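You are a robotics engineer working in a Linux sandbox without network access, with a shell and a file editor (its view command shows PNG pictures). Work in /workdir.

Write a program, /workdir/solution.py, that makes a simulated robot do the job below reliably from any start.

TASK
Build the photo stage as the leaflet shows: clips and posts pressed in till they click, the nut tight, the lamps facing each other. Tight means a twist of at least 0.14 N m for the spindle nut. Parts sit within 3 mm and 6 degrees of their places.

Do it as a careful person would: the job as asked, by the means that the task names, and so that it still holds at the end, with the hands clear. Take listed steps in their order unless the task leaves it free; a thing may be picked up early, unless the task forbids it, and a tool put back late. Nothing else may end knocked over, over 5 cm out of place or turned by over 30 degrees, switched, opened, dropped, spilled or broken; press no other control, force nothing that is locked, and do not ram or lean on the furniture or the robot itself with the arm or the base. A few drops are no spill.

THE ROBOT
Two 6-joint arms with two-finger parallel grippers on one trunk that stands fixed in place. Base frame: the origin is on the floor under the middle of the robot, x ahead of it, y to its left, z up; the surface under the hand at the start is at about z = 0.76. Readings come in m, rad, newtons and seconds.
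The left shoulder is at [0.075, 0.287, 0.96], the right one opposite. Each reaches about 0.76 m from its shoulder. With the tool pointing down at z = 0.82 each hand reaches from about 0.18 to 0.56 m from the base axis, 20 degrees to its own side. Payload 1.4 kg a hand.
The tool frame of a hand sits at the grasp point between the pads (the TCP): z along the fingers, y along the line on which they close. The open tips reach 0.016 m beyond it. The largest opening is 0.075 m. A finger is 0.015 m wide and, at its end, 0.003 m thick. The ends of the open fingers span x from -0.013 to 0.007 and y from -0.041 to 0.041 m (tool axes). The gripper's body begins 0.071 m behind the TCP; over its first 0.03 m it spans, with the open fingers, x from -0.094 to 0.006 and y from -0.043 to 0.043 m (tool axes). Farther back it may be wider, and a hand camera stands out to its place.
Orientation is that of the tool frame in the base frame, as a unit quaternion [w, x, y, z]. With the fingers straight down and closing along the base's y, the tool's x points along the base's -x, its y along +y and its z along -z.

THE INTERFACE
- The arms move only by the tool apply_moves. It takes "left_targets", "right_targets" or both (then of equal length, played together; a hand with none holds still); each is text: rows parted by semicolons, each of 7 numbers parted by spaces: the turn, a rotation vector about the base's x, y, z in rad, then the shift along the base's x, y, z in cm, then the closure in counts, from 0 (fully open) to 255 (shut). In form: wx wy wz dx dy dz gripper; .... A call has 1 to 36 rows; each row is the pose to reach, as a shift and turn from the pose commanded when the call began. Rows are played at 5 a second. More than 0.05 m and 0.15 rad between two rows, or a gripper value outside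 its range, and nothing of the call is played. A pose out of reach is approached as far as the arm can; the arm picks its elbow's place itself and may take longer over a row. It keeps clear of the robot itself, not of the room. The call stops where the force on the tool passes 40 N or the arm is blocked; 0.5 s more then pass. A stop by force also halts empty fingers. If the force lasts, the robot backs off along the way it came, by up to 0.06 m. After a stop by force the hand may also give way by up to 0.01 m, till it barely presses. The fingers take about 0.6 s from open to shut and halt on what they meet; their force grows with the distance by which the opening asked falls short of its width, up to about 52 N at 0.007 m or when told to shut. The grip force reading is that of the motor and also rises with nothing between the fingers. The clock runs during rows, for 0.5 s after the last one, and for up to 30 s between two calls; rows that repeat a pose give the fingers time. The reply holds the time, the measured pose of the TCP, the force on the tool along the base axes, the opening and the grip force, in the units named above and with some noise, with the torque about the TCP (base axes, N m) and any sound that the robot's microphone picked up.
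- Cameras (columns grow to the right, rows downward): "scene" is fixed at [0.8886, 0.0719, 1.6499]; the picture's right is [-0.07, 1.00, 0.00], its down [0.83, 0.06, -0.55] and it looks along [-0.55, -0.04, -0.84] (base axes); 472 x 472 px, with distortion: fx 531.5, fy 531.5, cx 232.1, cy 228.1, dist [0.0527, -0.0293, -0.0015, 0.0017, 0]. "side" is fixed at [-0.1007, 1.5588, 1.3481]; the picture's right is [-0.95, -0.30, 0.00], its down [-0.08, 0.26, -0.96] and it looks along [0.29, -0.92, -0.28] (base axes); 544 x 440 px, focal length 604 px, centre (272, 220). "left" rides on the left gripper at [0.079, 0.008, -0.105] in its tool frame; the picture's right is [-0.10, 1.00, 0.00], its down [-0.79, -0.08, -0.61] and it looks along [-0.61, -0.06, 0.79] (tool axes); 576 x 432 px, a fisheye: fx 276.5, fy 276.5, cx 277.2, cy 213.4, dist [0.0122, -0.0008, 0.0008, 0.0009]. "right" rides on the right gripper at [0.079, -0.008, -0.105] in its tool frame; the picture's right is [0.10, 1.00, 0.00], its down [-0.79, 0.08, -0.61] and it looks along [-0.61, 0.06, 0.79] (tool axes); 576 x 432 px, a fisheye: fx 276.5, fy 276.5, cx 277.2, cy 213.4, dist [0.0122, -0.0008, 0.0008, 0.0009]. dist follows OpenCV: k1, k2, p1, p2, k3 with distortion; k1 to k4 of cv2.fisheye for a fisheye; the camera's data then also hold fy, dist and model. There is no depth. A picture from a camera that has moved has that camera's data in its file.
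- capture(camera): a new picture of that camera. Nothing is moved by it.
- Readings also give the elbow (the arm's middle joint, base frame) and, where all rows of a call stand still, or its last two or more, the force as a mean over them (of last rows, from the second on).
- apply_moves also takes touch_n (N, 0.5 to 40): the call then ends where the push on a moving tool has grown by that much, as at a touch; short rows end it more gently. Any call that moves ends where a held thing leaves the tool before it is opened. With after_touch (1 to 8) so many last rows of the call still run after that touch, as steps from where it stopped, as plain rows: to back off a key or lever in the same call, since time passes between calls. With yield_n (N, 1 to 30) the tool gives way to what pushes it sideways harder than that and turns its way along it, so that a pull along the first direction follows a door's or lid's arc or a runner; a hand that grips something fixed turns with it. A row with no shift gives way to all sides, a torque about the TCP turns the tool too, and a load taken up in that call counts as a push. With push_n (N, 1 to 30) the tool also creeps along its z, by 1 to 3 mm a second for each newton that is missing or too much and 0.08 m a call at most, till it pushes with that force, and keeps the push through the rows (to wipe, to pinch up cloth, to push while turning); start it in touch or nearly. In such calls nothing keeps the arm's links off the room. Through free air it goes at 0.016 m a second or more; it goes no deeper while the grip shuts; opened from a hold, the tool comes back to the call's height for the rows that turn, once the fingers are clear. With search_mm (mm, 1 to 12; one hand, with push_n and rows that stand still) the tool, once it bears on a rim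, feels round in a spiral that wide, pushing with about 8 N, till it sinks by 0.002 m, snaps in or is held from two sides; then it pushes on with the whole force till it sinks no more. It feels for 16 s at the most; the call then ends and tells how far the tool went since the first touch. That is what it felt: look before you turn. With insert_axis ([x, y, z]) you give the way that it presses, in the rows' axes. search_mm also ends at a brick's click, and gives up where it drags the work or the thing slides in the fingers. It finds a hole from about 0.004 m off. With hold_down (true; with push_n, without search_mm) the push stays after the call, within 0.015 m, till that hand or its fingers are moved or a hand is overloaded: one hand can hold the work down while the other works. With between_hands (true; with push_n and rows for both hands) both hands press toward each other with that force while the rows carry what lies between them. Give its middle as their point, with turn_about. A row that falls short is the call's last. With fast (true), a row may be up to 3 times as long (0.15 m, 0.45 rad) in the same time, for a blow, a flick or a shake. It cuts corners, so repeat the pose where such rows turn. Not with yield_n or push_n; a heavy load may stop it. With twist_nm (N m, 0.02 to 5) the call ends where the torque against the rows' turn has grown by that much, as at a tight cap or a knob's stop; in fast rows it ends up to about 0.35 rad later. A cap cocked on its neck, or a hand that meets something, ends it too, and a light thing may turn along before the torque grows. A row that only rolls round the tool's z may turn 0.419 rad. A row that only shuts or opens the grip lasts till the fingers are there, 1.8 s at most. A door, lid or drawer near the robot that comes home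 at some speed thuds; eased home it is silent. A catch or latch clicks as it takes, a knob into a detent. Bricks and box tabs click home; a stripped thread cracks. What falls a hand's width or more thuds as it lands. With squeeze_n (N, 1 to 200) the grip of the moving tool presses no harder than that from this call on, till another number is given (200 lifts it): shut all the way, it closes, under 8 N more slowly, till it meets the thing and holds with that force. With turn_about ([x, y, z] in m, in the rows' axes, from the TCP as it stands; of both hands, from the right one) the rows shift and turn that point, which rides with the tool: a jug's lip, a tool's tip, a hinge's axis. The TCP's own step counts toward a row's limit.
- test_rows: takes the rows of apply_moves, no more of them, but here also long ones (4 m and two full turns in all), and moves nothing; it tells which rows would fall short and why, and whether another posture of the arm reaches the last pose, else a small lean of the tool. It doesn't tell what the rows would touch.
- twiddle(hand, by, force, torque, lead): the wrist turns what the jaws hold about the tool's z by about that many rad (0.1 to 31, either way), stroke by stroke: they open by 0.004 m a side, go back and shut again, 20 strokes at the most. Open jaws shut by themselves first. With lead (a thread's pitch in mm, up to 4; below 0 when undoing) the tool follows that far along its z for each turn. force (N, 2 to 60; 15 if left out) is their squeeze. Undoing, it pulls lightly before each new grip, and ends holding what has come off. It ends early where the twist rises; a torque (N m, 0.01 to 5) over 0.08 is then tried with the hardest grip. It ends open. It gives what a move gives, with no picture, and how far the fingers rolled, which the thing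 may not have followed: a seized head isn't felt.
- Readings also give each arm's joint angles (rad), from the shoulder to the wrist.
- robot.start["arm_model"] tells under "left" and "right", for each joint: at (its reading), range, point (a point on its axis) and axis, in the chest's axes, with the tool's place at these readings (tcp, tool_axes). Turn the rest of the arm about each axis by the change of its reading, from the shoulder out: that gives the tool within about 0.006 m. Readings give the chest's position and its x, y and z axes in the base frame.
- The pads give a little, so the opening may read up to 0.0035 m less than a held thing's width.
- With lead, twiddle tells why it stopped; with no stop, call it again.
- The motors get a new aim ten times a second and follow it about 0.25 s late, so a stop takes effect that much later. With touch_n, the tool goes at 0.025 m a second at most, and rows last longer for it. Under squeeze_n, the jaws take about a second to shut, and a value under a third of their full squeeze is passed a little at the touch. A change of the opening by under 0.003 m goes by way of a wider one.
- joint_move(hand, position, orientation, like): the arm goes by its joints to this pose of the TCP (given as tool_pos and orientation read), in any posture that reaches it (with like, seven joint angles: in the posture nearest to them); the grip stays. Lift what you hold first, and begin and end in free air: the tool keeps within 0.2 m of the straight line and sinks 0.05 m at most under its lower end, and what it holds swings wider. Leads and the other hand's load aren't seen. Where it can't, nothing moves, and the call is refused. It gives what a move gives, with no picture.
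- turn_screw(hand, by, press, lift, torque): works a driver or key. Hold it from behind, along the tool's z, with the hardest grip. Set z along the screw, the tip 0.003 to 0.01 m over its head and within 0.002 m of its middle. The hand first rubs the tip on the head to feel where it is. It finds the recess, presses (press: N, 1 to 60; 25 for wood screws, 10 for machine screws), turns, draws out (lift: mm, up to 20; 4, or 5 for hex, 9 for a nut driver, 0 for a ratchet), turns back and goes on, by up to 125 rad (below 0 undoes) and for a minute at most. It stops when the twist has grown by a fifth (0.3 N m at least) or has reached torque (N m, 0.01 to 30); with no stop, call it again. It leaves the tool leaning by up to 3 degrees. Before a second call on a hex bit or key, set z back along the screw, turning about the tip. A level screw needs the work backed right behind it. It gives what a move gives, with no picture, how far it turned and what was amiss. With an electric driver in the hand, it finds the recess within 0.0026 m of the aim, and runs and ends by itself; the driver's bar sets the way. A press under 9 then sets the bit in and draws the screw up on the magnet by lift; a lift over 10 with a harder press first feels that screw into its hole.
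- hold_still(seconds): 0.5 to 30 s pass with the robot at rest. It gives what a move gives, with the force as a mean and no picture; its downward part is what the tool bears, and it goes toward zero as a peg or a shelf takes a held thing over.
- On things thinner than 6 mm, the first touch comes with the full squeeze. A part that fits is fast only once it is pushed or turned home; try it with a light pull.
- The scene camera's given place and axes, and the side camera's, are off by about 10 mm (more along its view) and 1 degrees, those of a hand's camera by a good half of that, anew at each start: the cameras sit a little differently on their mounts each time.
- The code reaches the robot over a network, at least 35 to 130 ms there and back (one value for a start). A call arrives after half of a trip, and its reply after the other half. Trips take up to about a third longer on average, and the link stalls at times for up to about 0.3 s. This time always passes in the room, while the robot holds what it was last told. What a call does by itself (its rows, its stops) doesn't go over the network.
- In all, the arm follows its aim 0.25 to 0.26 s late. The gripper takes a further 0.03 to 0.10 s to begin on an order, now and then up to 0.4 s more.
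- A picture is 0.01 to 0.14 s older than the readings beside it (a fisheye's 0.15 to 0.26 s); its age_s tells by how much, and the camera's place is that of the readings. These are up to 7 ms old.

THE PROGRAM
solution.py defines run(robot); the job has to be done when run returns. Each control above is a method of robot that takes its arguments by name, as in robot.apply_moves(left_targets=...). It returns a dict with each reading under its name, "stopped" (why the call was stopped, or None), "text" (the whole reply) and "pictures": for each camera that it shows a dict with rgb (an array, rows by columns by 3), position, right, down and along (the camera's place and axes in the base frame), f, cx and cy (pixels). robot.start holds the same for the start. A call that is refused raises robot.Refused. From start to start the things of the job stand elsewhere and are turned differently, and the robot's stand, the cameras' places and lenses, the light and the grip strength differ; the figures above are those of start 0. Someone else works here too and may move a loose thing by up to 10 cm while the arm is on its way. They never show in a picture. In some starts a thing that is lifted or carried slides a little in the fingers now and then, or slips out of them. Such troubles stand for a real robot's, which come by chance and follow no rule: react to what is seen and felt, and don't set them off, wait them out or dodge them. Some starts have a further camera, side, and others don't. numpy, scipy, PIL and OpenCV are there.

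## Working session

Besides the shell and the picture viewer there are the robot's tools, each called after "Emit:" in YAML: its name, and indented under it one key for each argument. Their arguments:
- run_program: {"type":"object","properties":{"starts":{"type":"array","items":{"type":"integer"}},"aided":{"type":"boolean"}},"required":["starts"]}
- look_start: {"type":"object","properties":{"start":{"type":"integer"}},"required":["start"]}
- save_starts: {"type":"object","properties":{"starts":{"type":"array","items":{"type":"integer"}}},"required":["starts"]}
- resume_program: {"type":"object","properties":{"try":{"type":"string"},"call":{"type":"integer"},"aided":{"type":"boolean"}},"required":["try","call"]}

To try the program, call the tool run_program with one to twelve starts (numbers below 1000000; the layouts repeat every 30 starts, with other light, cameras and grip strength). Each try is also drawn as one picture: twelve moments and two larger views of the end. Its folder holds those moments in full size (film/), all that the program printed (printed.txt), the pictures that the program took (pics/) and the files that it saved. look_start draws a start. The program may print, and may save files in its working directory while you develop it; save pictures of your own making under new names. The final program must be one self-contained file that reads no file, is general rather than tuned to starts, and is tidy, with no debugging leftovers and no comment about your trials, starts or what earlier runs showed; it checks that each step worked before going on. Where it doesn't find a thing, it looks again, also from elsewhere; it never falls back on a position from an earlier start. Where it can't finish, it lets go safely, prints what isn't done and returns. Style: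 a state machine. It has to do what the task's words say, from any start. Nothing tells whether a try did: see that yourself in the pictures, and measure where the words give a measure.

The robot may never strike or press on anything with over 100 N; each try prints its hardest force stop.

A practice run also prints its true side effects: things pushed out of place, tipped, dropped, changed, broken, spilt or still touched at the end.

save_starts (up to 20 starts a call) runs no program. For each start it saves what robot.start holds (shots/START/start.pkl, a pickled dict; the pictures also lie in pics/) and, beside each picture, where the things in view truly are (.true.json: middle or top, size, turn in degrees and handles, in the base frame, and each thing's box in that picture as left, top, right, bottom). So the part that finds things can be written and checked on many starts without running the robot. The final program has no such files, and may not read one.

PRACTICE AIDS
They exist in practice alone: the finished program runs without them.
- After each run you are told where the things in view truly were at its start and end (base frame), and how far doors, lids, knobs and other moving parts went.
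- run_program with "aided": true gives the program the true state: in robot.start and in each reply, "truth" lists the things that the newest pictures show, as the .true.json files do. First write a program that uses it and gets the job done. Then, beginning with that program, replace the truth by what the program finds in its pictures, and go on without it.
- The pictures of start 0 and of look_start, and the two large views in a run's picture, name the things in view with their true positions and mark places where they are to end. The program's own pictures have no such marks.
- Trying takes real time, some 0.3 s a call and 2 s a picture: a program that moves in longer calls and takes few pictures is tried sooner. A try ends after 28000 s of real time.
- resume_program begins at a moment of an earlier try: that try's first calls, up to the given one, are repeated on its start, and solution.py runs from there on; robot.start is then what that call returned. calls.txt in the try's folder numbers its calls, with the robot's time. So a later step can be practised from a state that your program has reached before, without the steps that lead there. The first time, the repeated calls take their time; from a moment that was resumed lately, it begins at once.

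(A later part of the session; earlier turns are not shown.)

```bash
cd /workdir; cat src/survey.py src/search.py src/skills.py
```

```text
# ---------------------------------------------------------------- getting one's bearings

class Surveyor(Body):
    """Learns the arms' errors from pictures of the base, and finds things."""

    def __init__(self, robot):
        super().__init__(robot)
        self.base, self.board = self.world.add('base'), self.world.add('board')
        self.shots = []

    def calibrate_mount(self, hand):
        for lean, y in ((1.0, 0.25), (1.2, 0.4), (0.8, 0.15), (1.4, 0.3)):
            self.travel_to(hand, tool_pose([0.42, y * SIDE[hand], 1.1], 0, lean))
            if self.world.check_mount(self.look(hand)):
                return
        raise Trouble('the %s camera does not show its fingers' % hand)

    def sight_base(self, view, searching):
        """Takes in the base from a picture; searching, also where it is far from where it was thought to be."""
        world, base, cam = self.world, self.base, self.world.camera(view.hand)
        matches = [world.match(view, base)] if base.found else []
        if searching and not any(m.quality > 0.75 for m in matches):
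            for T in base_guesses(view, cam):
                guess = fit(view, cam, base.solids, T, spread(2, 1, 3, 5), world.bodies(base))
                if guess.quality > 0.6 and not base.found:
                    yaw = np.arctan2(guess.T[1, 0], guess.T[0, 0])
                    world.put(base, None, pose(rz(yaw), np.r_[guess.T[:2, 3], BASE_TOP]), spread(0.05, 10, 50, 0.3))
                if guess.quality > 0.6:
                    matches.append(world.match(view, base, guess.T, False))
        best = max(matches, key=lambda m: m.quality, default=None)
        if best is None or best.quality < 0.6 or best.count < 60:
            return False
        world.believe(view, base, best)
        return True

    def place(self, view):
        """Notes on a picture where its camera and the hands were."""
        view.cam, view.hands = self.world.camera(view.hand), self.world.bodies()[:2]
        view.free = uncovered(view)

    def shoot(self, hand):
        """A picture that is kept, with the arm's state, to be gone over again."""
        view = self.look(hand)
        self.shots.append((view, {h: copy.copy(arm) for h, arm in self.arms.items()}))
        return view

    def overlook(self, hand, target):
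        """Goes high over a place, to look down on it as steeply as may be."""
        room = Room(self.world, hand)
        views = [(unit(target - (T @ MOUNTS[hand])[:3, 3])[2] + 0.1 * abs(q[5]), q)
                 for q, T in viewpoints(self.world, hand, target, 0.33, 0.42, 500, (-0.1, 0.7)) if T[2, 3] > 0.96]
        for _, q in sorted(views, key=lambda view: view[0]):
            if room.clearance(q, OPENING, far=0.05) > 0.04:
                return self.travel(hand, q)
        raise Trouble('no view for the %s hand' % hand)

    def calibrate(self, hand, count=7):
        world, taken = self.world, []
        for x, y in ((0.47, 0.1), (0.47, -0.05), (0.47, 0.25), (0.35, 0.1), (0.58, 0.1)):
            self.overlook(hand, world.pose(self.base)[:3, 3] if self.base.found and x == 0.47 and y == 0.1
                          else np.array([x, y, BASE_TOP]))
            if self.sight_base(self.shoot(hand), True):
                taken.append(self.arms[hand].q)
                break
        else:
            raise Trouble('the base is not to be seen')
        room = Room(world, hand)
        choices = [q for q, T in viewpoints(world, hand, world.pose(self.base)[:3, 3], 0.24, 0.36, 400)
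                   if T[2, 3] > 0.94 and T[0, 3] < world.pose(self.base)[0, 3] + 0.03
                   and room.clearance(q, OPENING, far=0.05) > 0.04]
        tried = list(taken)
        while len(taken) < count and len(tried) < 2 * count and choices:
            apart = cdist(np.array(choices) * [2, 1.5, 1.5, 1, 1, 0.5], np.array(tried) * [2, 1.5, 1.5, 1, 1, 0.5])
            tried.append(choices.pop(apart.min(1).argmax()))
            self.travel(hand, tried[-1])
            if self.sight_base(self.shoot(hand), True):
                taken.append(tried[-1])
        if len(taken) < 4:
            raise Trouble('too few pictures of the base')

    def review(self):
        """Goes over the kept pictures again, now that the errors are roughly known."""
        world, now = self.world, dict(self.arms)
        for hand in HANDS:
            k = np.delete(world.k[hand], MOUNT)
            world.P[k], world.P[:, k] = 0, 0
            world.P[k, k] = (np.delete(ARM_SPREAD, MOUNT) * 0.7) ** 2
        world.put(self.base, None, self.base.T, spread(0.05, 1, 5, 0.3))
        for view, arms in self.shots:
            self.arms.update(arms)
            world.age()
            self.sight_base(view, True)
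        for view, arms in self.shots:
            self.arms.update(arms)
            world.age()
            self.sight_base(view, False)
            self.place(view)
        self.arms.update(now)
        world.age()


# ---------------------------------------------------------------- finding the kit and its parts

# kind: (paint, height of its patch, radius of the patch's hole, radius of the patch)
PATCHES = {'ring': ('blue', 0.009, 0.0121, 0.0235), 'platter': ('white', 0.005, 0, 0.06), 'nut': ('brass', 0.008, 0, 0.013),
           'plinth': ('red', 0.02, 0, 0.027), 'clip': ('yellow', 0.012, 0, 0.015), 'orange': ('orange', 0.005, 0, 0.022),
           'blue': ('blue', 0.005, 0, 0.022)}
# kind: (height of its outline, half its length, half its width)
OBLONGS = {'lamp': (0.034, 0.018, 0.023), 'post': (0.008, 0.04, 0.007)}
# where the racks hold things, in the board's frame (mm, degrees)
RACKED = {'post': ((112, -172, 2.5, 0), (112, -208, 2.5, 0)), 'orange': ((35, -261, 0, 90),), 'blue': ((35, -197, 0, 90),),
          'backdrop': ((55, 293, 0, 0),)}


class Finder(Surveyor):
    """Finds the kit and its parts in pictures."""

    def standing(self, but=None):
        return [(t.solids, self.world.pose(t)) for t in self.world.things
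                if t.found and t is not but and t.parent not in HANDS]

    def bearers(self):
        return [(t.solids, self.world.pose(t)) for t in self.world.things
                if t.found and (t in (self.base, self.board) or t.parent is self.base and t.name == 'platter')]

    def find_board(self, views):
        ground, kind, others, best = Ground(views, WHOLE_TABLE), self.board.kind, self.standing(), None
        for point, yaw, _ in ground.peaks(ground.racks(), 3, 0.04):
            guess = Guess(kind, pose(rz(yaw), np.r_[point[:2], BOARD]), spread(0.1, 1.5, 5, 0.5))
            some = [view for s in kind.solids[1:4] for view in best_views(views, apply(guess.T, s.middle), others, 3)]
            guess = likeliest([guess], some, others) if some else None
            best = guess if guess and (best is None or guess.score > best.score) else best
        if best is not None and best.score > 0.2:
            self.world.put(self.board, None, best.T, spread(0.1, 0.3, 1.5, 0.5))
        return best

    def in_rack(self, thing, views):
        """The best guess at a thing in a rack's place that is not taken."""
        twins = [self.world.pose(t)[:3, 3] for t in self.world.things if t.found and t.name == thing.name and t is not thing]
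        others, guesses = self.standing(thing), []
        for x, y, z, yaw in RACKED.get(thing.name, ()):
            T = self.world.pose(self.board) @ pose(rz(np.radians(yaw)), np.array([x, y, z]) / 1000)
            some = best_views(views, apply(T, thing.kind.middle), others, 5)
            if some and all(np.linalg.norm(T[:3, 3] - twin) > 0.015 for twin in twins):
                tilt = 0.5 if thing.name == 'post' else 2.5
                guesses.append(likeliest([Guess(thing.kind, T, spread(tilt, 1, 1.5, 0.7))], some, others))
        return max(guesses, key=lambda guess: guess.score, default=None)

    def lying_at(self, thing, views, point, yaws=None):
        """The best guess at a thing that lies about a point in any of its ways."""
        kind, others, guesses = thing.kind, self.standing(thing), []
        for rest in kind.rests:
            upright = abs(rest[2, 2]) > 0.9
            period = 2 * np.pi / (len(kind.turns) if upright else 1)
            for yaw in np.arange(0, period - 0.01, np.pi / 6) if yaws is None else yaws:
                cov = about(spread(5, 9 if yaws is None else 5, 2.5, 3), -rz(yaw) @ rest[:3, :3] @ kind.middle)
                guesses.append(Guess(kind, pose(rz(yaw), point) @ rest, cov))
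        some = best_views(views, point + 0.012 * UP, others, 5)
        if not some:
            return None
        best = likeliest(guesses, some, others)
        leaning = Guess(kind, best.T, about(spread(14, 6, 2, 3), -best.T[:3, :3] @ kind.middle))
        leaning = likeliest([leaning], some, others)
        return leaning if leaning.score > best.score + 0.02 else best

    def on_table(self, thing, views, area):
        """Guesses at a thing that lies somewhere in an area, the best first."""
        world, ground = self.world, Ground(views, area, self.bearers())
        if thing.name in OBLONGS:
            votes = ground.oblongs(OBLONGS[thing.name][0], OBLONGS[thing.name][1:])
        elif thing.name in PATCHES:
            votes = ground.spots(*PATCHES[thing.name])
        else:
            return []
        taken = [(apply(world.pose(t), t.kind.middle), min(0.8 * t.kind.size, 0.02)) for t in world.things
                 if t.found and t.kind.holds and t.parent is None and t is not thing]
        guesses = [self.lying_at(thing, views, point, yaw + np.arange(4) * np.pi / 2 if thing.name in OBLONGS else None)
                   for point, yaw, _ in ground.peaks(votes, 7 if thing.name in OBLONGS else 4, 0.025, taken)]
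        return sorted(filter(None, guesses), key=lambda guess: -guess.score)


# ---------------------------------------------------------------- handling parts

GRIP_FORCE = 40
SLIDE = np.diag(np.r_[np.radians([0.7, 4, 0.7]), 0.003, 0.0003, 0.003] ** 2)


class Lost(Trouble):
    """A part is not where it was thought to be."""


class Handler(Surveyor):
    """Takes parts, passes them on, puts them down and fits them into their seats."""

    def __init__(self, robot):
        super().__init__(robot)
        self.grasp = None

    def observe(self, view, thing, least=0.5):
        """Takes in a thing from a picture, if it shows there near where it is thought to be."""
        match = self.world.match(view, thing)
        if match.quality < least or match.count < 20:
            return False
        self.world.believe(view, thing, match)
        return True

    def holding(self, hand):
        return self.grasp.width - 0.005 < self.arms[hand].width < self.grasp.width + 0.004 and self.arms[hand].width > 0.001

    def check_hold(self, thing):
        hand = thing.parent
        if not self.holding(hand):
            self.world.put(thing, None, self.world.pose(thing), spread(30, 30, 50, 50))
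            thing.found = False
            self.arms[hand].open_to(OPENING)
            raise Lost('the %s is not in the %s hand' % (thing.name, hand))

    def close_on(self, thing, hand, grasp):
        """Shuts the fingers, which square the part up and centre it, and notes it as held."""
        world = self.world
        T = inv(world.tool(hand)) @ world.pose(thing)
        self.arms[hand].shut(GRIP_FORCE)
        self.grasp = grasp
        if not self.holding(hand):
            return False
        R = rot(np.cross(T[:3, :3] @ grasp.T[:3, 1], [0, 1, 0])) @ T[:3, :3]
        T = pose(R, apply(T, grasp.point) * [1, 0, 1] - R @ grasp.point)
        cov = np.diag(np.r_[np.radians([1, 2, 1]), 0.0012, 0.0004, 0.0012] ** 2)
        world.put(thing, hand, T, about(cov, -R @ grasp.point))
        return True

    def present_grasp(self, thing):
        return Grasp(inv(thing.T), self.grasp.point, self.grasp.width, flat=self.grasp.flat)

    def reach(self, hand, T, within=0.0018):
        for _ in range(4):
            self.glide(hand, T, 0.008)
            if np.linalg.norm(self.miss(hand, T, (0, 0, 0.008))[3:]) < within:
                break

    def touch_down(self, hand, T):
        """Lowers a hand to T, where it or its load is to meet what lies under it."""
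        for beyond in (0.002, 0.005):
            self.glide(hand, shifted(T, -beyond * UP), 0.006)
            if self.miss(hand, T, (0, 0, 0.012))[5] > -0.0008:
                break

    def take(self, thing, option):
        """Picks a part up; tells whether it was where it was thought to be."""
        world, hand, grasp, arm = self.world, option.hand, option.grasp, self.arms[option.hand]
        turn = inv(world.pose(thing)) @ option.pose
        grasp = Grasp(turn @ grasp.T, apply(turn, grasp.point), grasp.width, flat=grasp.flat)
        planned = world.pose(thing) @ grasp.T
        self.make_room(hand, [self.joints_for(hand, planned)])
        self.travel_to(hand, shifted(planned, LIFT * UP), OPENING)
        self.inspect(self.look(hand), thing)
        T = world.pose(thing) @ grasp.T
        if thing.kind.round:
            T = self.nearest_turn(world.pose(thing), grasp.T, planned) @ grasp.T
        if gap(T, planned)[0] > 0.006 or gap(T, planned)[1] > 0.1:
            return False
        arm.open_to(grasp.opening)
        self.reach(hand, shifted(T, 0.006 * UP) if grasp.flat else T)
        if grasp.flat:
            self.touch_down(hand, T)
        if not self.close_on(thing, hand, grasp):
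            arm.open_to(grasp.opening + 0.004)
            self.lift(hand, LIFT)
            world.loosen(thing, spread(3, 15, 8, 1))
            raise Trouble('the fingers did not close on the %s' % thing.name)
        self.lift(hand, LIFT)
        self.check_hold(thing)
        return True

    @staticmethod
    def nearest_turn(P, G, T):
        """The pose P of a round part, turned about its axis so that the grasp G is nearest to the tool pose T."""
        M = (inv(P) @ T @ inv(G))[:3, :3]
        return P @ pose(rz(np.arctan2(M[1, 0] - M[0, 1], M[0, 0] + M[1, 1])))

    def look_at_load(self, thing, view):
        """Takes in a held part, which may have slid in the fingers."""
        self.check_hold(thing)
        self.world.loosen(thing, about(SLIDE, -thing.T[:3, :3] @ self.grasp.point))
        if not self.observe(view, thing):
            self.world.loosen(thing, about(9 * SLIDE, -thing.T[:3, :3] @ self.grasp.point))
            self.observe(view, thing, 0.6)

    def let_go(self, thing, parent, T, cov, rise=LIFT):
        hand = thing.parent
        self.arms[hand].ease()
        self.arms[hand].open_to(self.grasp.opening)
        self.world.put(thing, parent, T, cov)
        self.lift(hand, rise)

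    def put_down(self, thing, P):
        world, hand = self.world, thing.parent
        self.make_room(hand, [self.joints_for(hand, P @ inv(thing.T))])
        self.travel_to(hand, shifted(P, 0.025 * UP) @ inv(thing.T))
        self.look_at_load(thing, self.look(hand))
        self.reach(hand, shifted(P, 0.007 * UP) @ inv(thing.T), 0.003)
        self.touch_down(hand, P @ inv(thing.T))
        self.let_go(thing, None, pose(P[:3, :3], np.r_[world.pose(thing)[:2, 3], P[2, 3]]), spread(0.5, 3, 2, 0.5))

    def hand_over(self, thing, option):
        world, giver, taker, grasp = self.world, thing.parent, option.hand, option.grasp
        self.travel_to(giver, option.pose @ inv(thing.T))
        self.look_at_load(thing, self.look(giver))
        for distance in (0.045, 0.018):
            T = backed(world.pose(thing) @ grasp.T, distance)
            if distance > 0.03:
                self.travel_to(taker, T, grasp.opening, polite=False)
            else:
                self.reach(taker, T)
            if not self.observe(self.look(taker), thing, 0.4) and distance < 0.03:
                self.glide(taker, backed(T, 0.04))
                raise Trouble('the %s hand does not see the %s' % (taker, thing.name))
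        T, given = world.pose(thing) @ grasp.T, self.grasp
        self.reach(taker, T, 0.0015)
        if not self.close_on(thing, taker, grasp):
            self.grasp = given
            self.arms[taker].open_to(grasp.opening)
            self.glide(taker, backed(T, 0.05))
            raise Trouble('the %s hand did not get the %s' % (taker, thing.name))
        self.arms[giver].open_to(given.opening)
        self.glide(giver, backed(world.tool(giver), 0.04))
        self.check_hold(thing)

    def watch(self, hand, point, thing):
        """Brings a camera to see a point under a held part from another side than the holder's camera does."""
        world, holder = self.world, OTHER[hand]
        room, own = Room(world, hand), unit(world.camera(holder)[:3, 3] - point)
        marks = np.concatenate([apply(world.pose(thing), thing.kind.skin[::len(thing.kind.skin) // 20 + 1]),
                                point + np.random.default_rng(0).normal(0, 0.004, (12, 3)) * [1, 1, 0]])
        hiding = [(finger_solids(round(self.arms[holder].width * 1000)), world.tool(holder))]
        hiding += [(t.solids, world.pose(t)) for t in world.things if t.found and t is not thing]
        views = []
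        for q, T in viewpoints(world, hand, point + 0.01 * UP, 0.14, 0.32, 900, (-0.3, 1.1), 0.5):
            eye = (T @ MOUNTS[hand])[:3, 3]
            way, far = unit(eye - point), np.linalg.norm(eye - point)
            views.append((6 * far + abs(way @ own) + way[2] + 0.1 * np.abs(q - self.arms[hand].q).sum(), q, eye))
        best = None
        for cost, q, eye in sorted(views, key=lambda view: view[0])[:150]:
            if best and cost > best[0]:
                break
            rays, far = unit(marks - eye), np.linalg.norm(marks - eye, axis=1)
            hidden = cast(hiding, eye, rays)[0] < far - 0.012
            along = np.clip(rays @ (room.other[:, :3] - eye).T, 0, far[:, None])
            aside = np.linalg.norm(eye + along[..., None] * rays[:, None] - room.other[:, :3], axis=-1)
            cost += 3 * np.mean(hidden | (aside < room.other[:, 3]).any(1))
            if (not best or cost < best[0]) and room.clearance(q, OPENING, far=0.04) > 0.035:
                best = cost, q
        if best:
            self.travel(hand, best[1], OPENING, polite=False)
        return best is not None

    def insert(self, thing, host, seat, step, others=()):
        """Lines a held part up with its seat by two cameras, and lowers it until it has entered."""
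        world, hand = self.world, thing.parent

        def tool_at(height):
            return world.pose(host) @ shifted(seat, height * UP) @ inv(thing.T)

        def hover():
            q = self.joints_for(hand, tool_at(step.entry))
            q[1] += step.hover / jacobian(hand, q)[5, 1]
            return q

        def sight(hands):
            for h in hands:
                view = self.look(h)
                if h == hand:
                    self.look_at_load(thing, view)
                else:
                    self.observe(view, thing)
                self.sight_stage(view, [host] + list(others))

        self.make_room(hand, [hover(), self.joints_for(hand, tool_at(0))])
        self.travel_to(hand, shifted(world.rough_tool(hand, hover()), 0.008 * UP))
        self.arms[hand].ease()
        sight([hand])
        self.travel(hand, hover(), but=world.things, polite=False)
        watched = self.watch(OTHER[hand], (world.pose(host) @ seat)[:3, 3] + step.entry * UP, thing)
        self.line_up(hand, tool_at(step.entry), thing.T[:3, 3], 0.001, not thing.kind.round)
        rng = np.random.default_rng(0)
        for attempt in range(8):
            if attempt % 2 == 0:
                sight([hand, OTHER[hand]] if watched else [hand])
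            aside = rng.normal(0, 0.0001 * attempt, 3) * [1, 1, 0]
            self.line_up(hand, shifted(tool_at(step.entry), aside), thing.T[:3, 3], 0.0004, not thing.kind.round)
            self.dip(hand, self.height(thing, host, seat) - step.entry + 0.005, thing.T[:3, 3])
            for force, wiggle in ((2, 1.5), (4, 3)):
                if self.height(thing, host, seat) > step.entry - 0.004:
                    self.push(hand, thing.T[:3, 3], force, 0.003, wiggle, 12)
            self.check_hold(thing)
            if self.height(thing, host, seat) < step.entry - 0.004 or step.fix == 'screw':
                return watched
            self.arms[hand].ease()
            self.dip(hand, -0.012, thing.T[:3, 3])
        raise Trouble('the %s does not enter its seat' % step.title)

    def height(self, thing, host, seat):
        """How far a part is above its seat."""
        return (inv(self.world.pose(host) @ seat) @ self.world.pose(thing))[2, 3]

    def slide_home(self, thing, host, seat, step):
        hand, stuck = thing.parent, 0
        while stuck < 3:
            before = self.height(thing, host, seat)
            self.push(hand, thing.T[:3, 3], 2 + 2 * stuck, np.clip(before + 0.002, 0.002, 0.012), 1.5 * stuck, 6 + 3 * stuck)
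            after = self.height(thing, host, seat)
            if after < 0.0015 and before - after < 0.002:
                return True
            stuck += before - after < 0.0015
        return False

    def press_home(self, thing):
        """Presses a held part harder and harder until it clicks."""
        hand = thing.parent
        arm = self.arms[hand]
        for force in (8, 12, 16, 20, 24, 28):
            if 'click' in arm.heard:
                break
            self.push(hand, thing.T[:3, 3], force, 0.001, 1.0, 7)
        return 'click' in arm.heard
```

```bash
cd /workdir; cat src/rec.py src/e5.py src/e6.py; cat fake.py; cat dev.py pd.py q2.py mkres.py lg.py sl.py ov.py
```

```text
# ---- dev only
import pickle,time,traceback
class Rec:
    def __init__(s,robot):
        s.r=robot; s.start=robot.start; s.Refused=robot.Refused; s.log=[]; s.n=0; s.t0=time.time()
    def __getattr__(s,name):
        f=getattr(s.r,name)
        def call(**kw):
            try: r=f(**kw)
            except s.Refused as e:
                print('REFUSED',name,e); raise
            s.n+=1
            k={a:b for a,b in r.items() if a!='pictures'}
            k['pictures']={c:{a:b for a,b in p.items() if a!='rgb'} for c,p in r.get('pictures',{}).items()}
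            s.log.append(dict(n=s.n,name=name,kw=kw,reply=k))
            if r.get('stopped') or any('reach' in a for a in r): print(s.n,'STOP',r.get('stopped'),[a for a in r if 'reach' in a])
            return r
        return call
    def note(s,**kw): s.log.append(dict(n=s.n,name='note',**kw))
    def save(s): pickle.dump(s.log,open('log.pkl','wb')); print('calls',s.n,'wall',round(time.time()-s.t0))
_send=Arm.send
def send(self,aims,grip=None,**o):
    q0=self.q; r=_send(self,aims,grip,**o)
    if isinstance(self.robot,Rec): self.robot.note(kind='send',hand=self.hand,q0=q0,q=self.q,aim=self.aim,rows=len(aims),width=self.width,f=self.reply[self.hand+'_wrist_force'],t=self.reply[self.hand+'_ft_torque'])
    return r
Arm.send=send
_look=Body.look
def look(self,hand,tag=None):
    v=_look(self,hand); w=self.world
    if isinstance(self.robot,Rec):
        v.n=self.robot.n
        self.robot.note(kind='look',hand=hand,tag=tag or getattr(self,'tag',None),cam=w.camera(hand),tools={h:w.tool(h) for h in HANDS},
          arms={h:{k:x for k,x in a.__dict__.items() if k not in('robot','reply','mate')} for h,a in self.arms.items()},errors=copy.deepcopy(w.errors),P=w.P.astype(np.float32),
          things=[(t.name,t.found,t.parent if not isinstance(t.parent,Thing) else w.things.index(t.parent),t.T.copy(),w.pose(t)) for t in w.things])
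    return v
Body.look=look
KIND={'bearing ring':'ring','white platter':'platter','spindle nut':'nut','red plinth':'plinth','lamp post':'post','yellow card clip':'clip','lamp head':'lamp','orange filter':'orange','blue filter':'blue','green backdrop':'backdrop'}
def trace(cls,name,after=None):
    f=getattr(cls,name)
    def g(self,*a,**k):
        r=f(self,*a,**k)
        if isinstance(self.robot,Rec):
            th=getattr(self,'cur',None); x=None
            if th: x=offset(self.world.pose(th[0]),self.world.pose(th[1])@th[2])
            self.robot.note(kind='do',what=name,args=[v if isinstance(v,(int,float,str,np.ndarray)) else getattr(v,'name',None) for v in a],result=r if isinstance(r,(bool,float,np.bool_,type(None))) else None,off=x,tag=getattr(self,'tag',None))
        return r
    setattr(cls,name,g)
_match=World.match
def match(self,view,thing,*a,**k):
    before=self.pose(thing); m=_match(self,view,thing,*a,**k); r=self.arms['left'].robot
    if isinstance(r,Rec): r.note(kind='match',view=getattr(view,'n',None),hand=view.hand,thing=thing.name,idx=self.things.index(thing),quality=m.quality,count=m.count,T=m.T,before=before,cam=self.camera(view.hand),info=m.info)
    return m
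World.match=match
class X(Handler):
    def inspect(self,view,thing):
        self.world.loosen(thing,spread(.3,3,2,.3))
        if not self.observe(view,thing): print('not seen',thing.name)
    def sight_stage(self,view,things):
        for t in [self.base]+[t for t in things if t is not self.base]: self.observe(view,t)
for n in 'line_up dip push glide travel close_on let_go observe watch slide_home press_home'.split(): trace(X,n)
def work(robot):
    S=X(robot); w=S.world
    for h in HANDS: S.arms[h].anchor()
    for h in HANDS: S.tag='mount'; S.calibrate_mount(h)
    S.park('right')
    for h in HANDS:
        S.tag='cal'; S.calibrate(h); S.park(h)
    T={}
    for e in [robot.start]+[l['reply'] for l in robot.log if 'reply' in l]:
        for t in e.get('truth') or []: T[(t['name'],tuple(np.round(t['centre'],2)))]=t
    b=[t for t in T.values() if t['name']=='stage base'][0]
    S.review()
    TB=pose(rz(np.radians(b['yaw']+90)),b['centre'][:2]+[BASE_TOP]); G=w.pose(S.base)@inv(TB)
    robot.note(kind='G',G=G)
    w.put(S.board,None,G@TB@pose(None,[-.06,0,-.022]),spread(.1,.3,1,.3))
    for t in T.values():
        if t['name'] in KIND:
            n=KIND[t['name']]; k=min(t['tilt'],10)
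            w.put(w.add(n),None,G@pose(rz(np.radians(t['yaw'])),t['centre'][:2]+[t['foot_top_z'][0]+.004*(k>4)]),spread(.3+k,2,1.5,.5+k*.2))
    steps=leaflet_steps()
    which={(442,100):(0,1,2,3),(442,0):(0,1,2),(442,150):(5,9,11,4,8),(492,50):(7,6,12),(442,50):(7,6,12,4,8),(492,150):(5,9,11,2)}[tuple(int(round(v*1000)) for v in b['centre'][:2])]
    for st in [steps[i] for i in which]:
        host=st.host.thing if st.host else S.base; goal=w.pose(host)@st.seat; S.tag=st.title
        th=st.thing=min([t for t in w.things if t.name==st.name and t.parent is None],key=lambda t:np.linalg.norm(t.T[:3,3]-goal[:3,3])); S.cur=None
        allowed=(lambda o:o.grasp.T[2,2]<-.99 and o.hand=='left') if st.name=='nut' else None
        try:
            for i in range(8):
                p=Planner(w,th,S.board).plan(w.pose(host)@st.seat,st.entry+st.hover+.01,S.present_grasp(th) if th.parent else None,allowed)
                if not th.parent:
                    print(st.title,'take',p.take.hand,round(np.degrees(np.arccos(-p.take.grasp.T[2,2]))),p.way,S.take(th,p.take),S.arms[p.take.hand].width); continue
                if p.way=='board': S.put_down(th,p.then.pose); continue
                if p.way=='air': S.hand_over(th,p.then); continue
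                seat=inv(w.pose(host))@p.then.pose; h=th.parent; a=S.arms[h]; S.cur=(th,host,seat); a.heard=''
                others=[t for t in w.things if t.parent is S.base and t.name in {'nut':['platter'],'plinth':['platter'],'platter':['ring'],'backdrop':['clip']}.get(st.name,[])]
                watched=S.insert(th,host,seat,st,others); n0=robot.n
                if st.name=='nut':
                    S.push(h,th.T[:3,3],4,.002,1,8); a.ease(); print('nut on',robot.n,S.height(th,host,seat)); S.look(OTHER[h]); z0=w.tool(h)[2,3]
                    for k in range(12):
                        r=robot.twiddle(hand=h,by=6.3,lead=1.25,torque=.2); a.sure=False; a.read(r); print(k,round(w.tool(h)[2,3]-z0,4),r['text'][-260:] if k<2 or r['stopped'] else '')
                        if k%2==0: S.look(OTHER[h])
                        if r['stopped']: break
                    robot.apply_moves(**{h+'_targets':'0 0 0 0 0 0 100;0 0 0 0 0 0 100;0 0 0 0 0 1 100;0 0 0 0 0 3 100'}); a.grip=100; a.read(robot.hold_still(seconds=.5)); w.put(th,host,st.seat,spread(.5,1,.3,3))
                else:
                    home=S.slide_home(th,host,seat,st); click=st.fix=='click' and S.press_home(th); a.ease()
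                    print(' in',n0,home,click,round(S.height(th,host,seat),4))
                    S.let_go(th,host,st.seat if th.kind.round else seat,spread(1,2,1,1.5))
                for hh in HANDS: S.observe(S.look(hh),th)
                print(' off',(offset(th.T,st.seat if th.kind.round else seat)*1000).round(1))
                w.put(th,host,th.T if st.name=='lamp' else st.seat,spread(.4,.5,.2,.3)); break
        except Trouble as e:
            print(st.title,'trouble',e)
            if th.parent in HANDS: return
def run(robot):
    robot=Rec(robot)
    try: work(robot)
    except Exception: traceback.print_exc(file=__import__('sys').stdout)
    robot.save()

class X(Handler):
    def arc(self, hand, P, G, width):
        room = Room(self.world, hand, [t for t in self.world.things if t.name in ('nut','platter')])
        yaws = np.arange(np.pi, -3*np.pi, -0.1)
        best, run, last = [], [], None
        for yaw in yaws:
            T = P @ pose(rz(yaw)) @ G
            q = self.world.joints_for(hand, T, False)
            ok = leeway(q) > 0.08 and room.clearance(q, width, T) > 0.008
            run = run + [yaw] if ok else []
            best = run if len(run) > len(best) else best
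        return best
def nut_truth(r):
    t=[t for t in r.get('truth') or [] if t['name']=='spindle nut']; p=[t for t in r.get('truth') or [] if t['name']=='white platter']
    return (t[0]['centre'],t[0]['yaw'],t[0]['tilt'],t[0]['foot_top_z'][0],p and p[0]['yaw']) if t else None
def work(robot):
    S=X(robot); w=S.world; restore(S)
    nut=[t for t in w.things if t.name=='nut'][0]; h='left'; a=S.arms[h]
    seat=w.pose(S.base)@leaflet_steps()[2].seat
    S.grasp=min(grasps_of('nut'),key=lambda g:g.T[2,2])
    opts=[]
    for g in grasps_of('nut'):
        G=shifted(g.T,.003*UP); ys=S.arc(h,seat,G,.045); opts.append((len(ys),G,ys)); print(round(np.degrees(np.arcsin(g.T[0,2]))),len(ys),end='; ')
    _,G,ys=max(opts,key=lambda o:o[0]); print()
    def say(tag):
        print(tag,'lag',np.round((a.aim-a.q)*1000).astype(int),'T',a.reply[h+'_ft_torque'][2],'w',a.width,'ff',a.reply[h+'_finger_force'],'z%.1f'%(1000*(w.tool(h)@inv(G))[2,3]-1000*seat[2,3]),nut_truth(a.reply),a.heard or '')
    say('start'); S.look(h)
    P=w.pose(nut); G0=inv(nut.T); P=pose(seat[:3,:3],P[:3,3]); G0=inv(P)@w.tool(h)
    yy=[y for y in np.arange(0,-4,-.1)]; qs=[]
    for y in yy:
        q=w.joints_for(h,P@pose(rz(y))@G0)
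        if leeway(q)<.08: break
        qs.append(q)
    a.send(a.lead(qs)); a.rest(); say('first %.1f'%(.1*len(qs)))
    a.ease(); a.open_to(.046); w.put(nut,S.base,inv(w.pose(S.base))@P,spread(1,1,1,2)); say('open')
    S.lift(h,.015)
    base=None
    for k in range(22):
        now=np.argmin([gap(w.tool(h),seat@pose(rz(y))@G)[1] for y in ys])
        back=[w.joints_for(h,shifted(seat,.008*UP)@pose(rz(y))@G) for y in ys[now::-1]]
        a.follow(back)
        S.reach(h,seat@pose(rz(ys[0]))@G)
        m=S.miss(h,seat@pose(rz(ys[0]))@G,(0,0,.008))
        a.shut(10); say('%d shut miss %s'%(k,np.round(m[3:]*1000,1)))
        qs=[w.joints_for(h,shifted(seat,-.0005*i/len(ys)*UP)@pose(rz(y))@G) for i,y in enumerate(ys)]
        n=len(qs)//2
        a.send(a.lead(qs[:n])+[a.lead(qs[:n])[-1]]); say('   half'); a.send(a.lead(qs[n:])); a.rest(); say('   end')
        lag=abs(a.aim[5]-a.q[5])
        t=nut_truth(a.reply)
        a.ease(); a.open_to(.046)
        if t and t[3]<.8155 and base is not None and abs(wrap(np.radians(t[1]-base)))<.3: break
        base=t and t[1]
    S.look(h)
    print('seated at call',robot.n)
    for sq in (14,20,40):
        now=np.argmin([gap(w.tool(h),seat@pose(rz(y))@G)[1] for y in ys]); i0=len(ys)//4
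        a.follow([w.joints_for(h,shifted(seat,.008*UP)@pose(rz(y))@G) for y in ys[now:i0-1:-1]])
        S.reach(h,seat@pose(rz(ys[i0]))@G); a.shut(sq); say('squeeze %d'%sq)
        for j in range(1,25):
            q=a.q.copy(); T=w.tool(h)
            aims=[a.aim+(w.joints_for(h,seat@pose(rz(ys[i0]-.03*j))@G)-w.joints_for(h,seat@pose(rz(ys[i0]-.03*(j-1)))@G))*s for s in (.5,1,1)]
            ok=a.send(aims); say('  %d rolled %.3f'%(j,a.q[5]-q[5]))
            if not ok or a.heard or (j>7 and sq<40): break
        a.ease(); a.open_to(.046)
    S.lift(h,.04); S.look(h)
def run(robot):
    robot=Rec(robot)
    try: work(robot)
    except Exception: traceback.print_exc(file=__import__('sys').stdout)
    robot.save()
"""rough stand-in for the robot, for dry runs"""
import numpy as np,pickle,json,sys,time,os,cv2
import solution as Z
from mont import load
def truth(s):
    T={}
    for c in ['scene','left','right','side']:
        try: d=json.load(open(f'/workdir/shots/{s}/pics/000_{c}.true.json'))
        except: continue
        for t in d['things']: T[(t['name'],tuple(t['centre']))]=t
    return list(T.values())
KIND={'bearing ring':'ring','white platter':'platter','spindle nut':'nut','red plinth':'plinth','lamp post':'post','yellow card clip':'clip','lamp head':'lamp','orange filter':'orange','blue filter':'blue','green backdrop':'backdrop'}
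def true_pose(t):
    n=KIND[t['name']];K=Z.KINDS[n];yaw=np.radians(t['yaw'])
    if n=='clip' and t['tilt']>60:
        return Z.pose(Z.rz(yaw),t['centre'][:2]+[t['foot_top_z'][0]])@K.rests[2 if t['foot_top_z'][1]-t['foot_top_z'][0]>.0225 else 1]
    return Z.pose(Z.rz(yaw),t['centre'][:2]+[max(t['foot_top_z'][0],Z.BOARD if t['tilt']>3 else 0)])
class Fake:
    class Refused(Exception): pass
    def __init__(s,n):
        s.start=load(n); tr=s.start['truth']=truth(n); s.t=0; s.rng=np.random.default_rng(n); s.npic=0; s.text=''
        s.q={h:Z.joints_of(h,s.start[h+'_joint angles']) for h in Z.HANDS}; s.aim=dict(s.q); s.w={h:.075 for h in Z.HANDS}
        s.off={h:s.rng.normal(0,.02,6) for h in Z.HANDS}; s.held={h:None for h in Z.HANDS}
        b=[t for t in tr if t['name']=='stage base'][0]; s.B=Z.pose(Z.rz(np.radians(b['yaw']+90)),b['centre'][:2]+[.788])
        b=[t for t in tr if 'backdrop' in t['name']][0]; K=Z.pose(Z.rz(np.radians(b['yaw'])),b['centre'][:2]+[Z.BOARD])@Z.pose(None,[-.055,-.293,0])
        s.things=[['base',s.B],['board',K]]+[[KIND[t['name']],true_pose(t)] for t in tr if t['name'] in KIND]
        s.steps=Z.leaflet_steps(); s.rays={}
        for st in s.steps: st.P=(st.host.P if st.host else s.B)@st.seat
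    def tool(s,h,q=None): return Z.forward(h,(s.q[h] if q is None else q)+s.off[h])
    def reply(s):
        r=dict(stopped=None,time=s.t,pictures={},text=s.text); s.text=''
        for h in Z.HANDS:
            band=Z.FRICTION; lag=s.aim[h]-s.q[h]; play=np.clip(lag/np.array([0.005, 0.025, 0.02, 0.02, 0.012, 0.012]),-1,1)
            q=s.q[h]-Z.ARM_ERRORS[Z.GIVE]*Z.weight_torque(h,s.q[h])-Z.ARM_ERRORS[Z.PLAY]*play
            T=Z.forward(h,q);x,y,z,w=Z.Rotation.from_matrix(T[:3,:3]).as_quat();k=Z.SIDE[h]
            r.update({h+'_tool_pos':T[:3,3],h+'_orientation':[w,x,y,z],h+'_width':s.w[h]-.001*(s.held[h] is not None),h+'_wrist_force':[0,0,0],h+'_ft_torque':[0,0,0],h+'_finger_force':0,h+'_joint angles':[-k*q[0],q[1],0,q[2],q[3],k*q[4]+np.pi/2,k*q[5]]})
        return r
    def joint_move(s,hand,position,orientation):
        w,x,y,z=orientation; s.aim[hand]=Z.inverse(hand,Z.pose(Z.Rotation.from_quat([x,y,z,w]).as_matrix(),position)); return s.reply()
    def hold_still(s,seconds): s.t+=seconds; return s.reply()
    def twiddle(s,**k): r=s.reply(); r['stopped']='twist'; return r
    def move(s,h):
        q=s.q[h]; shift=Z.ARM_ERRORS[Z.GIVE]*Z.weight_torque(h,q); a=s.aim[h]+shift
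        ahead,back=Z.FRICTION+Z.FRICTION_PER_NM*np.abs(Z.weight_torque(h,q))+np.abs(Z.ARM_ERRORS[Z.PLAY]); n=s.rng.normal(0,1,6)*[.0013,.0023,.0033,.003,.002,.002]
        new=np.where(a-q>ahead*1.12,a-ahead+n,np.where(q-a>back*1.12,a+back+n,q))
        if s.held[h]:
            th,G=s.held[h]; P=s.tool(h)@G; N=s.tool(h,new)@G
            for st in s.steps:
                if st.name!=th[0]: continue
                d=P[:3,3]-st.P[:3,3]; e=N[:3,3]-st.P[:3,3]; low=st.entry if st.name=='nut' and 0 else 0
                if np.linalg.norm(d[:2])<.008 and -.003<d[2]<st.entry+.02:
                    if d[2]>st.entry+1e-5 and e[2]<st.entry: new=q+(new-q)*(d[2]-st.entry)/(d[2]-e[2])
                    elif d[2]<st.entry+1e-5:
                        J=Z.jacobian(h,q+s.off[h]); way=np.linalg.solve(J,[0,0,0,0,0,-1.]); f=way@(Z.STIFFNESS*(a-q)); fr=np.abs(way)@(Z.STIFFNESS*(ahead if f>0 else back))*.8
                        dz=np.sign(f)*max(abs(f)-fr,0)/(way@(Z.STIFFNESS*way))
                        if np.linalg.norm(d[:2])>.0013 and d[2]>st.entry-.0005:
                            if e[2]<d[2]: new=q
                        else:
                            if f-fr>12 and d[2]<.001 and st.fix=='click' and not hasattr(st,'clicked'): s.text+='a click'; st.clicked=1
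                            new=q+way*min(dz,d[2])+np.linalg.solve(J,np.r_[0,0,0,-d[:2],0])
        def low(q):
            T=s.tool(h,q); z=Z.apply(T,[(x,y,.016) for x in(-.006,.0063) for y in (-.01,.01)])[:,2].min()
            if s.held[h]: z=min(z,Z.apply(T@s.held[h][1],Z.KINDS[s.held[h][0][0]].skin)[:,2].min())
            return z
        if low(new)<.7655 and low(new)<low(q): new=q+(new-q)*np.clip((low(q)-.7655)/(low(q)-low(new)),0,1)
        s.q[h]=new
        if s.held[h]: s.held[h][0][1]=s.tool(h)@s.held[h][1]
    def grip(s,h,w):
        T=s.tool(h)
        if s.held[h]:
            if w>s.w[h]+.001: s.held[h]=None; s.w[h]=w
            return
        if w<s.w[h]:
            for th in s.things[2:]:
                K=Z.KINDS[th[0]]; G=Z.inv(T)@th[1]; ys=np.linspace(-s.w[h]/2,s.w[h]/2,151); P=np.array([(x,y,z) for x in(-.003,.003) for z in(.004,.009,.014) for y in ys])
                ins=np.min([so.depth(Z.apply(Z.inv(G),P)) for so in K.solids],0)<0
                if ins.any() and np.ptp(P[ins,1])>w:
                    s.w[h]=np.ptp(P[ins,1])+.0005; G[1,3]-=(P[ins,1].max()+P[ins,1].min())/2; s.held[h]=(th,G); return
        s.w[h]=w
    def apply_moves(s,**k):
        for h in Z.HANDS:
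            if h+'_targets' in k:
                rows=np.array([r.split() for r in k[h+'_targets'].split(';')],float); A=Z.forward(h,s.aim[h]); last=A; s.t+=.2*len(rows)+.5; assert len(rows)<=36
                for r in rows:
                    T=Z.nudged(A,r[:6]*[1,1,1,.01,.01,.01]); g=Z.gap(T,last); last=T; assert g[0]<.05 and g[1]<.15
                    s.aim[h]=Z.inverse(h,T); s.move(h); s.grip(h,.075*(1-r[6]/255))
        return s.reply()
    def capture(s,camera):
        p=dict(s.start['pictures'][camera]); v=Z.View(p); s.npic+=1
        cam=s.tool(camera)@Z.MOUNTS[camera] if camera in Z.HANDS else v.T
        if camera not in s.rays: s.rays[camera]=v.bearing(np.stack(np.meshgrid(np.arange(v.w),np.arange(v.h)),-1).reshape(-1,2))
        bodies=[([Z.box('finger',(190,1200),(-900,900),(700,760))],np.eye(4))]+[(Z.KINDS[n].solids,T) for n,T in s.things]+[(Z.finger_solids(round(s.w[h]*1000)),s.tool(h)) for h in Z.HANDS]
        d,paint,nrm,which=Z.cast(bodies,cam[:3,3],s.rays[camera]@cam[:3,:3].T)
        im=Z.PAINT_RGB[paint]*(0.7+0.3*nrm@Z.unit([.3,.2,1]))[:,None]; im[which==0]=(70,55,45); im[which<0]=170
        p['rgb']=cv2.GaussianBlur(im.reshape(v.h,v.w,3),(0,0),.8).clip(0,255).astype(np.uint8)
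        if os.environ.get('PICS'): cv2.imwrite('/workdir/pics/%03d.png'%s.npic,p['rgb'][...,::-1])
        r=dict(pictures={camera:p}); return r
if __name__=='__main__':
    Z.World.check_mount=lambda s,v:True
    f=Fake(int(sys.argv[1])); t0=time.time()
    Z.run(f); print('robot time',round(f.t),'pictures',f.npic,'cpu',round(time.time()-t0))
    for st in f.steps:
        c=[T for n,T in f.things if n==st.name]; T=min(c,key=lambda T:Z.gap(T,st.P)[0]); print(st.title,round(Z.gap(T,st.P)[0]*1000,1),end='; ')
import pickle,sys,os,json,glob
for f in os.environ.get('PARTS','kin cam fit parts arm world find ground room plan seats body survey search skills').split():
    exec(open(f'/workdir/src/{f}.py').read())
from scipy.optimize import least_squares
from mont import mont,load
np.set_printoptions(precision=4,suppress=True,linewidth=170)
def draw(view,line,T,sc=3,box=None,gam=0.7,pad=25):
    uv,n=line.at(T); d,s=find_edges(line,T,2)
    if box is None:
        lo=np.maximum(uv.min(0)-pad,0).astype(int); hi=np.minimum(uv.max(0)+pad,[view.w,view.h]).astype(int)
    else: lo=np.array(box[:2]);hi=lo+box[2:]
    im=(((view.rgb[lo[1]:hi[1],lo[0]:hi[0]]/255.)**gam)*255).astype(np.uint8)
    im=cv2.resize(im,None,fx=sc,fy=sc,interpolation=cv2.INTER_CUBIC)
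    for p,dd,ss in zip(uv,d,s):
        c=(0,255,0) if ss>0.02 and abs(dd)<1 else (255,0,255)
        q=((p-lo+.5)*sc-.5)
        cv2.circle(im,tuple((q*16).astype(int)),16,c,-1,cv2.LINE_AA,4)
    return im
def save(name,ims,cols=4,w=480,h=360):
    cv2.imwrite(f'/workdir/v/{name}.png',mont([(t,np.ascontiguousarray(i)) for t,i in ims],cols,w,h)[...,::-1])
def paramfit(make,p,obs,sig,cov=None,iters=4,verbose=True):
    """obs: list of [view,cam,T,others]; poses refined in place"""
    p=np.array(p,float);p0=p.copy();sig=np.array(sig,float)*np.ones(len(p));cov=spread(1,1,2,2) if cov is None else cov
    for it in range(iters):
        H=np.diag(1/sig**2);g=(p0-p)/sig**2;S=make(p);Q=[]
        Sp=[make(p+np.eye(len(p))[a]*1e-3) for a in range(len(p))]
        for o in obs:
            v,cam,T,others=o[:4]
            m=fit(v,cam,S,o[4] if len(o)>4 else T,cov,others,start=T,search=False)
            if m.line is None: continue
            o[2]=T=m.T;L=m.line;Q.append(m.quality)
            L=Outline(v,cam,S,T,others,limit=1500)
            eye=apply(inv(T),cam[:3,3]);step=2.5*max(np.linalg.norm(eye-S[0].middle),.06)/v.f[0]
            allP=lambda S:np.concatenate([l[0] for s in S for l in s.lines(eye,step)])
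            A=allP(S);idx=np.array([np.abs(A-q).sum(1).argmin() for q in L.P])
            uv,n=L.at(T);d,s=find_edges(L,T,3 if it<2 else 2)
            Jp=[]
            for a in range(len(p)):
                B=allP(Sp[a])
                Jp.append(((v.project(apply(T,B[idx]),cam)-uv)*n).sum(1)/1e-3 if len(B)==len(A) else np.zeros(len(idx)))
            Jp=np.array(Jp).T;Jx=np.einsum('ni,nia->na',n,L.slopes(T))
            w=L.weight*np.minimum(s/.08,1)/(1+(d/(1.5 if it<2 else .7))**2)**2/.35**2
            Hxx=(Jx*w[:,None]).T@Jx+np.linalg.inv(cov);Hpx=(Jp*w[:,None]).T@Jx;K=Hpx@np.linalg.inv(Hxx)
            H+=(Jp*w[:,None]).T@Jp-K@Hpx.T;g+=Jp.T@(w*d)-K@(Jx.T@(w*d))
        p+=np.linalg.solve(H,g)
    if verbose: print('p',p.round(2),'\nsd',np.sqrt(np.diag(np.linalg.inv(H))).round(2),'q',np.round(Q,2))
    return p
def nominal(h):
    s=SIDE[h]; u,_,vt=np.linalg.svd(np.array([[-.0975*s,.9952,0],[-.7868,-.0770*s,-.6123],[-.6093,-.0597*s,.7907]]).T)
    return pose(u@vt,[0.079,0.0077*s,-0.1046])
"""offline perception"""
import os,time
os.environ['PARTS']='kin cam fit parts arm world find ground room plan seats body survey search'
from lg import *
import types
KIND={'bearing ring':'ring','white platter':'platter','spindle nut':'nut','red plinth':'plinth','lamp post':'post','yellow card clip':'clip','lamp head':'lamp','orange filter':'orange','blue filter':'blue','green backdrop':'backdrop'}
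def true_things(s):
    T={}
    for c in ['scene','left','right','side']:
        try: d=json.load(open(f'/workdir/shots/{s%30}/pics/000_{c}.true.json'))
        except: continue
        for t in d['things']: T[(t['name'],tuple(t['centre']))]=t
    return list(T.values())
def surveyed(run):
    f=f'/workdir/v/{run}.pkl'; s=int(run.split('start')[1])
    class R: start=load(s%30)
    S=Finder(R); w=S.world
    Ls=looks(run); use=[e for e in Ls if e['tag'] in('cal','survey')]; last=Ls[Ls.index(use[-1])+1] if use[-1] is not Ls[-1] else use[-1]
    w.errors=copy.deepcopy(last['errors']); w.P[:70,:70]=last['P'][:70,:70]; w.put(S.base,None,last['things'][0][3],spread(.05,1,5,.3))
    for e in use:
        S.shots.append((e['view'],{h:types.SimpleNamespace(**e['arms'][h]) for h in HANDS}))
    S.review()
    tr=true_things(s); b=[t for t in tr if t['name']=='stage base'][0]
    S.G=w.pose(S.base)@inv(pose(rz(np.radians(b['yaw']+90)),b['centre'][:2]+[BASE_TOP])); S.truth=tr
    return S
from pd import *
def err(S,name,T):
    K=KINDS[name]; c=apply(inv(S.G)@T,K.middle); t=min([t for t in S.truth if KIND.get(t['name'])==name],key=lambda t:np.linalg.norm(c-t['centre']))
    d=(c-t['centre'])*1000; R=(inv(S.G)@T)[:3,:3]; tilt=np.degrees(np.arccos(R[2,2])); yaw=np.degrees(np.arctan2(R[1,0],R[0,0]))
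    if np.linalg.norm(d)>25: return 'FALSE'
    return 'd(%.0f %.0f %.0f) t%.0f/%d'%(*d,tilt,t['tilt'])+('' if K.round else ' y%.0f'%wrap(yaw-t['yaw'],360/len(K.turns)))
for run in sys.argv[1:]:
    S=surveyed(run); w=S.world; V=[v for v,_ in S.shots]; t0=time.time()
    g=S.find_board(V); b=[t for t in S.truth if 'backdrop' in t['name']][0]
    print(run,'board %.2f'%g.score,(offset(inv(S.G)@g.T,pose(rz(np.radians(b['yaw'])),b['centre'][:2]+[BOARD])@pose(None,[-.055,-.293,0]))*1000).round(1),'%.0fs'%(time.time()-t0))
    for name in 'backdrop post post orange blue platter plinth ring clip nut lamp'.split():
        t0=time.time(); th=w.add(name); gs=[S.in_rack(th,V)] if name in RACKED else S.on_table(th,V,WHOLE_TABLE)
        print('  ',name,' | '.join('%.2f %s'%(g.score,err(S,name,g.T)) for g in gs if g),'%.0fs'%(time.time()-t0),flush=True)
        for g in gs[:2 if name in('clip','lamp') else 1]:
            if g: w.put(th,None,g.T,g.cov); th=w.add(name)
"""python mkres.py RUN n : state at look note n -> src/state.py"""
from lg import *
import base64,zlib
L=getlog(sys.argv[1]); e=[e for e in L if e.get('kind')=='look' and e['n']==int(sys.argv[2])][0]
d=dict(errors=e['errors'],P=e['P'],things=[t[:4] for t in e['things']],arms={h:{k:a[k] for k in('friction','aim','grip','sure')} for h,a in e['arms'].items()},extra=e.get('extra'))
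open('src/state.py','w').write("\nimport base64,zlib\nSTATE=pickle.loads(zlib.decompress(base64.b64decode(%r)))\n"%base64.b64encode(zlib.compress(pickle.dumps(d)))+'''
def restore(S):
    w=S.world; w.errors=STATE['errors']
    for n,found,parent,T in STATE['things'][len(w.things):]: w.add(n)
    for t,(n,found,parent,T) in zip(w.things,STATE['things']): t.found,t.T,t.parent=found,T,w.things[parent] if isinstance(parent,int) else parent
    w.P=STATE['P'].astype(float)
    for h,a in S.arms.items(): a.__dict__.update(STATE['arms'][h]); a.read(S.robot.start); w.seen_at[h]=a.q
''')
print([(t[0],t[2]) for t in e['things']])
from dev import *
def getlog(run):
    L=pickle.load(open(f'/workdir/runs/{run}/log.pkl','rb'))
    return L
def looks(run,L=None):
    L=L or getlog(run);out=[]
    caps={e['n']:e for e in L if e['name']=='capture'}
    files=sorted(f for f in glob.glob(f'/workdir/runs/{run}/pics/*.png') if not os.path.basename(f).startswith('000'))
    files.sort(key=lambda f:int(os.path.basename(f).split('_')[0]))
    for e,f in zip([e for e in L if e.get('kind')=='look'],files):
        p=dict(caps[e['n']]['reply']['pictures'][e['hand']]);p['rgb']=cv2.imread(f)[...,::-1].copy();e['view']=View(p);e['view'].hand=e['hand'];e['file']=f;e['truth']=caps[e['n']]['reply'].get('truth');out.append(e)
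    return out
"""show log: python sl.py run n0 n1"""
from lg import *
def show(run,n0=0,n1=9999,sends=True):
    L=getlog(run)
    for e in L:
        if not n0<=e['n']<=n1: continue
        k=e.get('kind')
        if k=='do':
            a=[np.round(v,4) if isinstance(v,float) else v for v in e['args'] if not isinstance(v,np.ndarray) and v is not None]
            off='' if e['off'] is None else 'off rot%s mm%s'%(np.round(np.degrees(e['off'][:3]),1),np.round(e['off'][3:]*1000,1))
            if e['what']!='observe': print(e['n'],'  ',e['what'],*a,'->',e['result'] if not isinstance(e['result'],float) else round(e['result'],4),off)
        elif k=='match':
            d=offset(e['T'],e['before']); print(e['n'],'    match',e['hand'][0],e['thing'],'q%.2f'%e['quality'],e['count'],np.round(np.degrees(d[:3]),1),np.round(d[3:]*1000,1),'d%.0f'%(1000*np.linalg.norm(e['T'][:3,3]-e['cam'][:3,3])))
        elif k=='send' and sends:
            print(e['n'],'      send',e['hand'][0],e['rows'],'dq',np.round((e['q']-e['q0'])*1000).astype(int),'lag',np.round((e['aim']-e['q'])*1000).astype(int),'f',e['f'],'w',e['width'])
        elif 'reply' in e:
            r=e['reply']; t=[l for l in r['text'].split('\n') if not any(l.startswith(p) for p in('left joints','right joints','left_','right_','time','chest','truth','stops so far')) and l.strip()]
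            if e['name']!='capture' and t: print(e['n'],'  TEXT',e['name'],[x[:160] for x in t])
            if e['name']=='capture': print(e['n'],'  capture',e['kw']['camera'])
if __name__=='__main__':
    show(sys.argv[1],*map(int,sys.argv[2:]))
"""overlay: python ov.py run thing n0 n1 [scale]"""
from lg import *
def crops(run,name,n0=0,n1=9999,size=110,both=True,L=None):
    L=L or getlog(run); V={e['n']:e for e in looks(run,L)}; ims=[]; last={}
    for e in L:
        if e.get('kind')=='match' and e['thing']==name and n0<=e['n']<=n1 and e['view'] in V: last[(e['view'],e['idx'])]=e
    for (n,idx),e in last.items():
        lk=V[n]; v=lk['view']; K=KINDS[name]
        others=[(finger_solids(round(lk['arms'][h]['width']*1000)),lk['tools'][h]) for h in HANDS]+[(KINDS[t[0]].solids,t[4]) for i,t in enumerate(lk['things']) if t[1] and i!=idx]
        c=v.project(apply(e['before'],K.middle),e['cam']); s=int(max(size*.5,2.6*K.size*v.f[0]/np.linalg.norm(e['before'][:3,3]-e['cam'][:3,3]))) if size else 0
        box=np.r_[np.clip(c-s/2,0,[v.w-s,v.h-s]).astype(int),s,s]; sc=max(2,360//s+1)
        lo=box[:2]; raw=cv2.resize((((v.rgb[lo[1]:lo[1]+s,lo[0]:lo[0]+s]/255.)**.7)*255).astype(np.uint8),None,fx=sc,fy=sc,interpolation=cv2.INTER_CUBIC)
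        if both: ims.append((f"{n} {lk['hand'][0]}",raw))
        line=Outline(v,e['cam'],K.solids,e['T'],others)
        ims.append((f"{n} q{e['quality']:.2f}",draw(v,line,e['T'],sc,box) if len(line.P) else raw))
    return ims
if __name__=='__main__':
    ims=[]
    for a in sys.argv[1:]:
        p=a.split(','); ims+=crops(p[0],p[1],*map(int,p[2:]))
    save('ov',ims[:24],6 if len(ims)>12 else 4,*((260,260) if len(ims)>12 else (340,340)))
```

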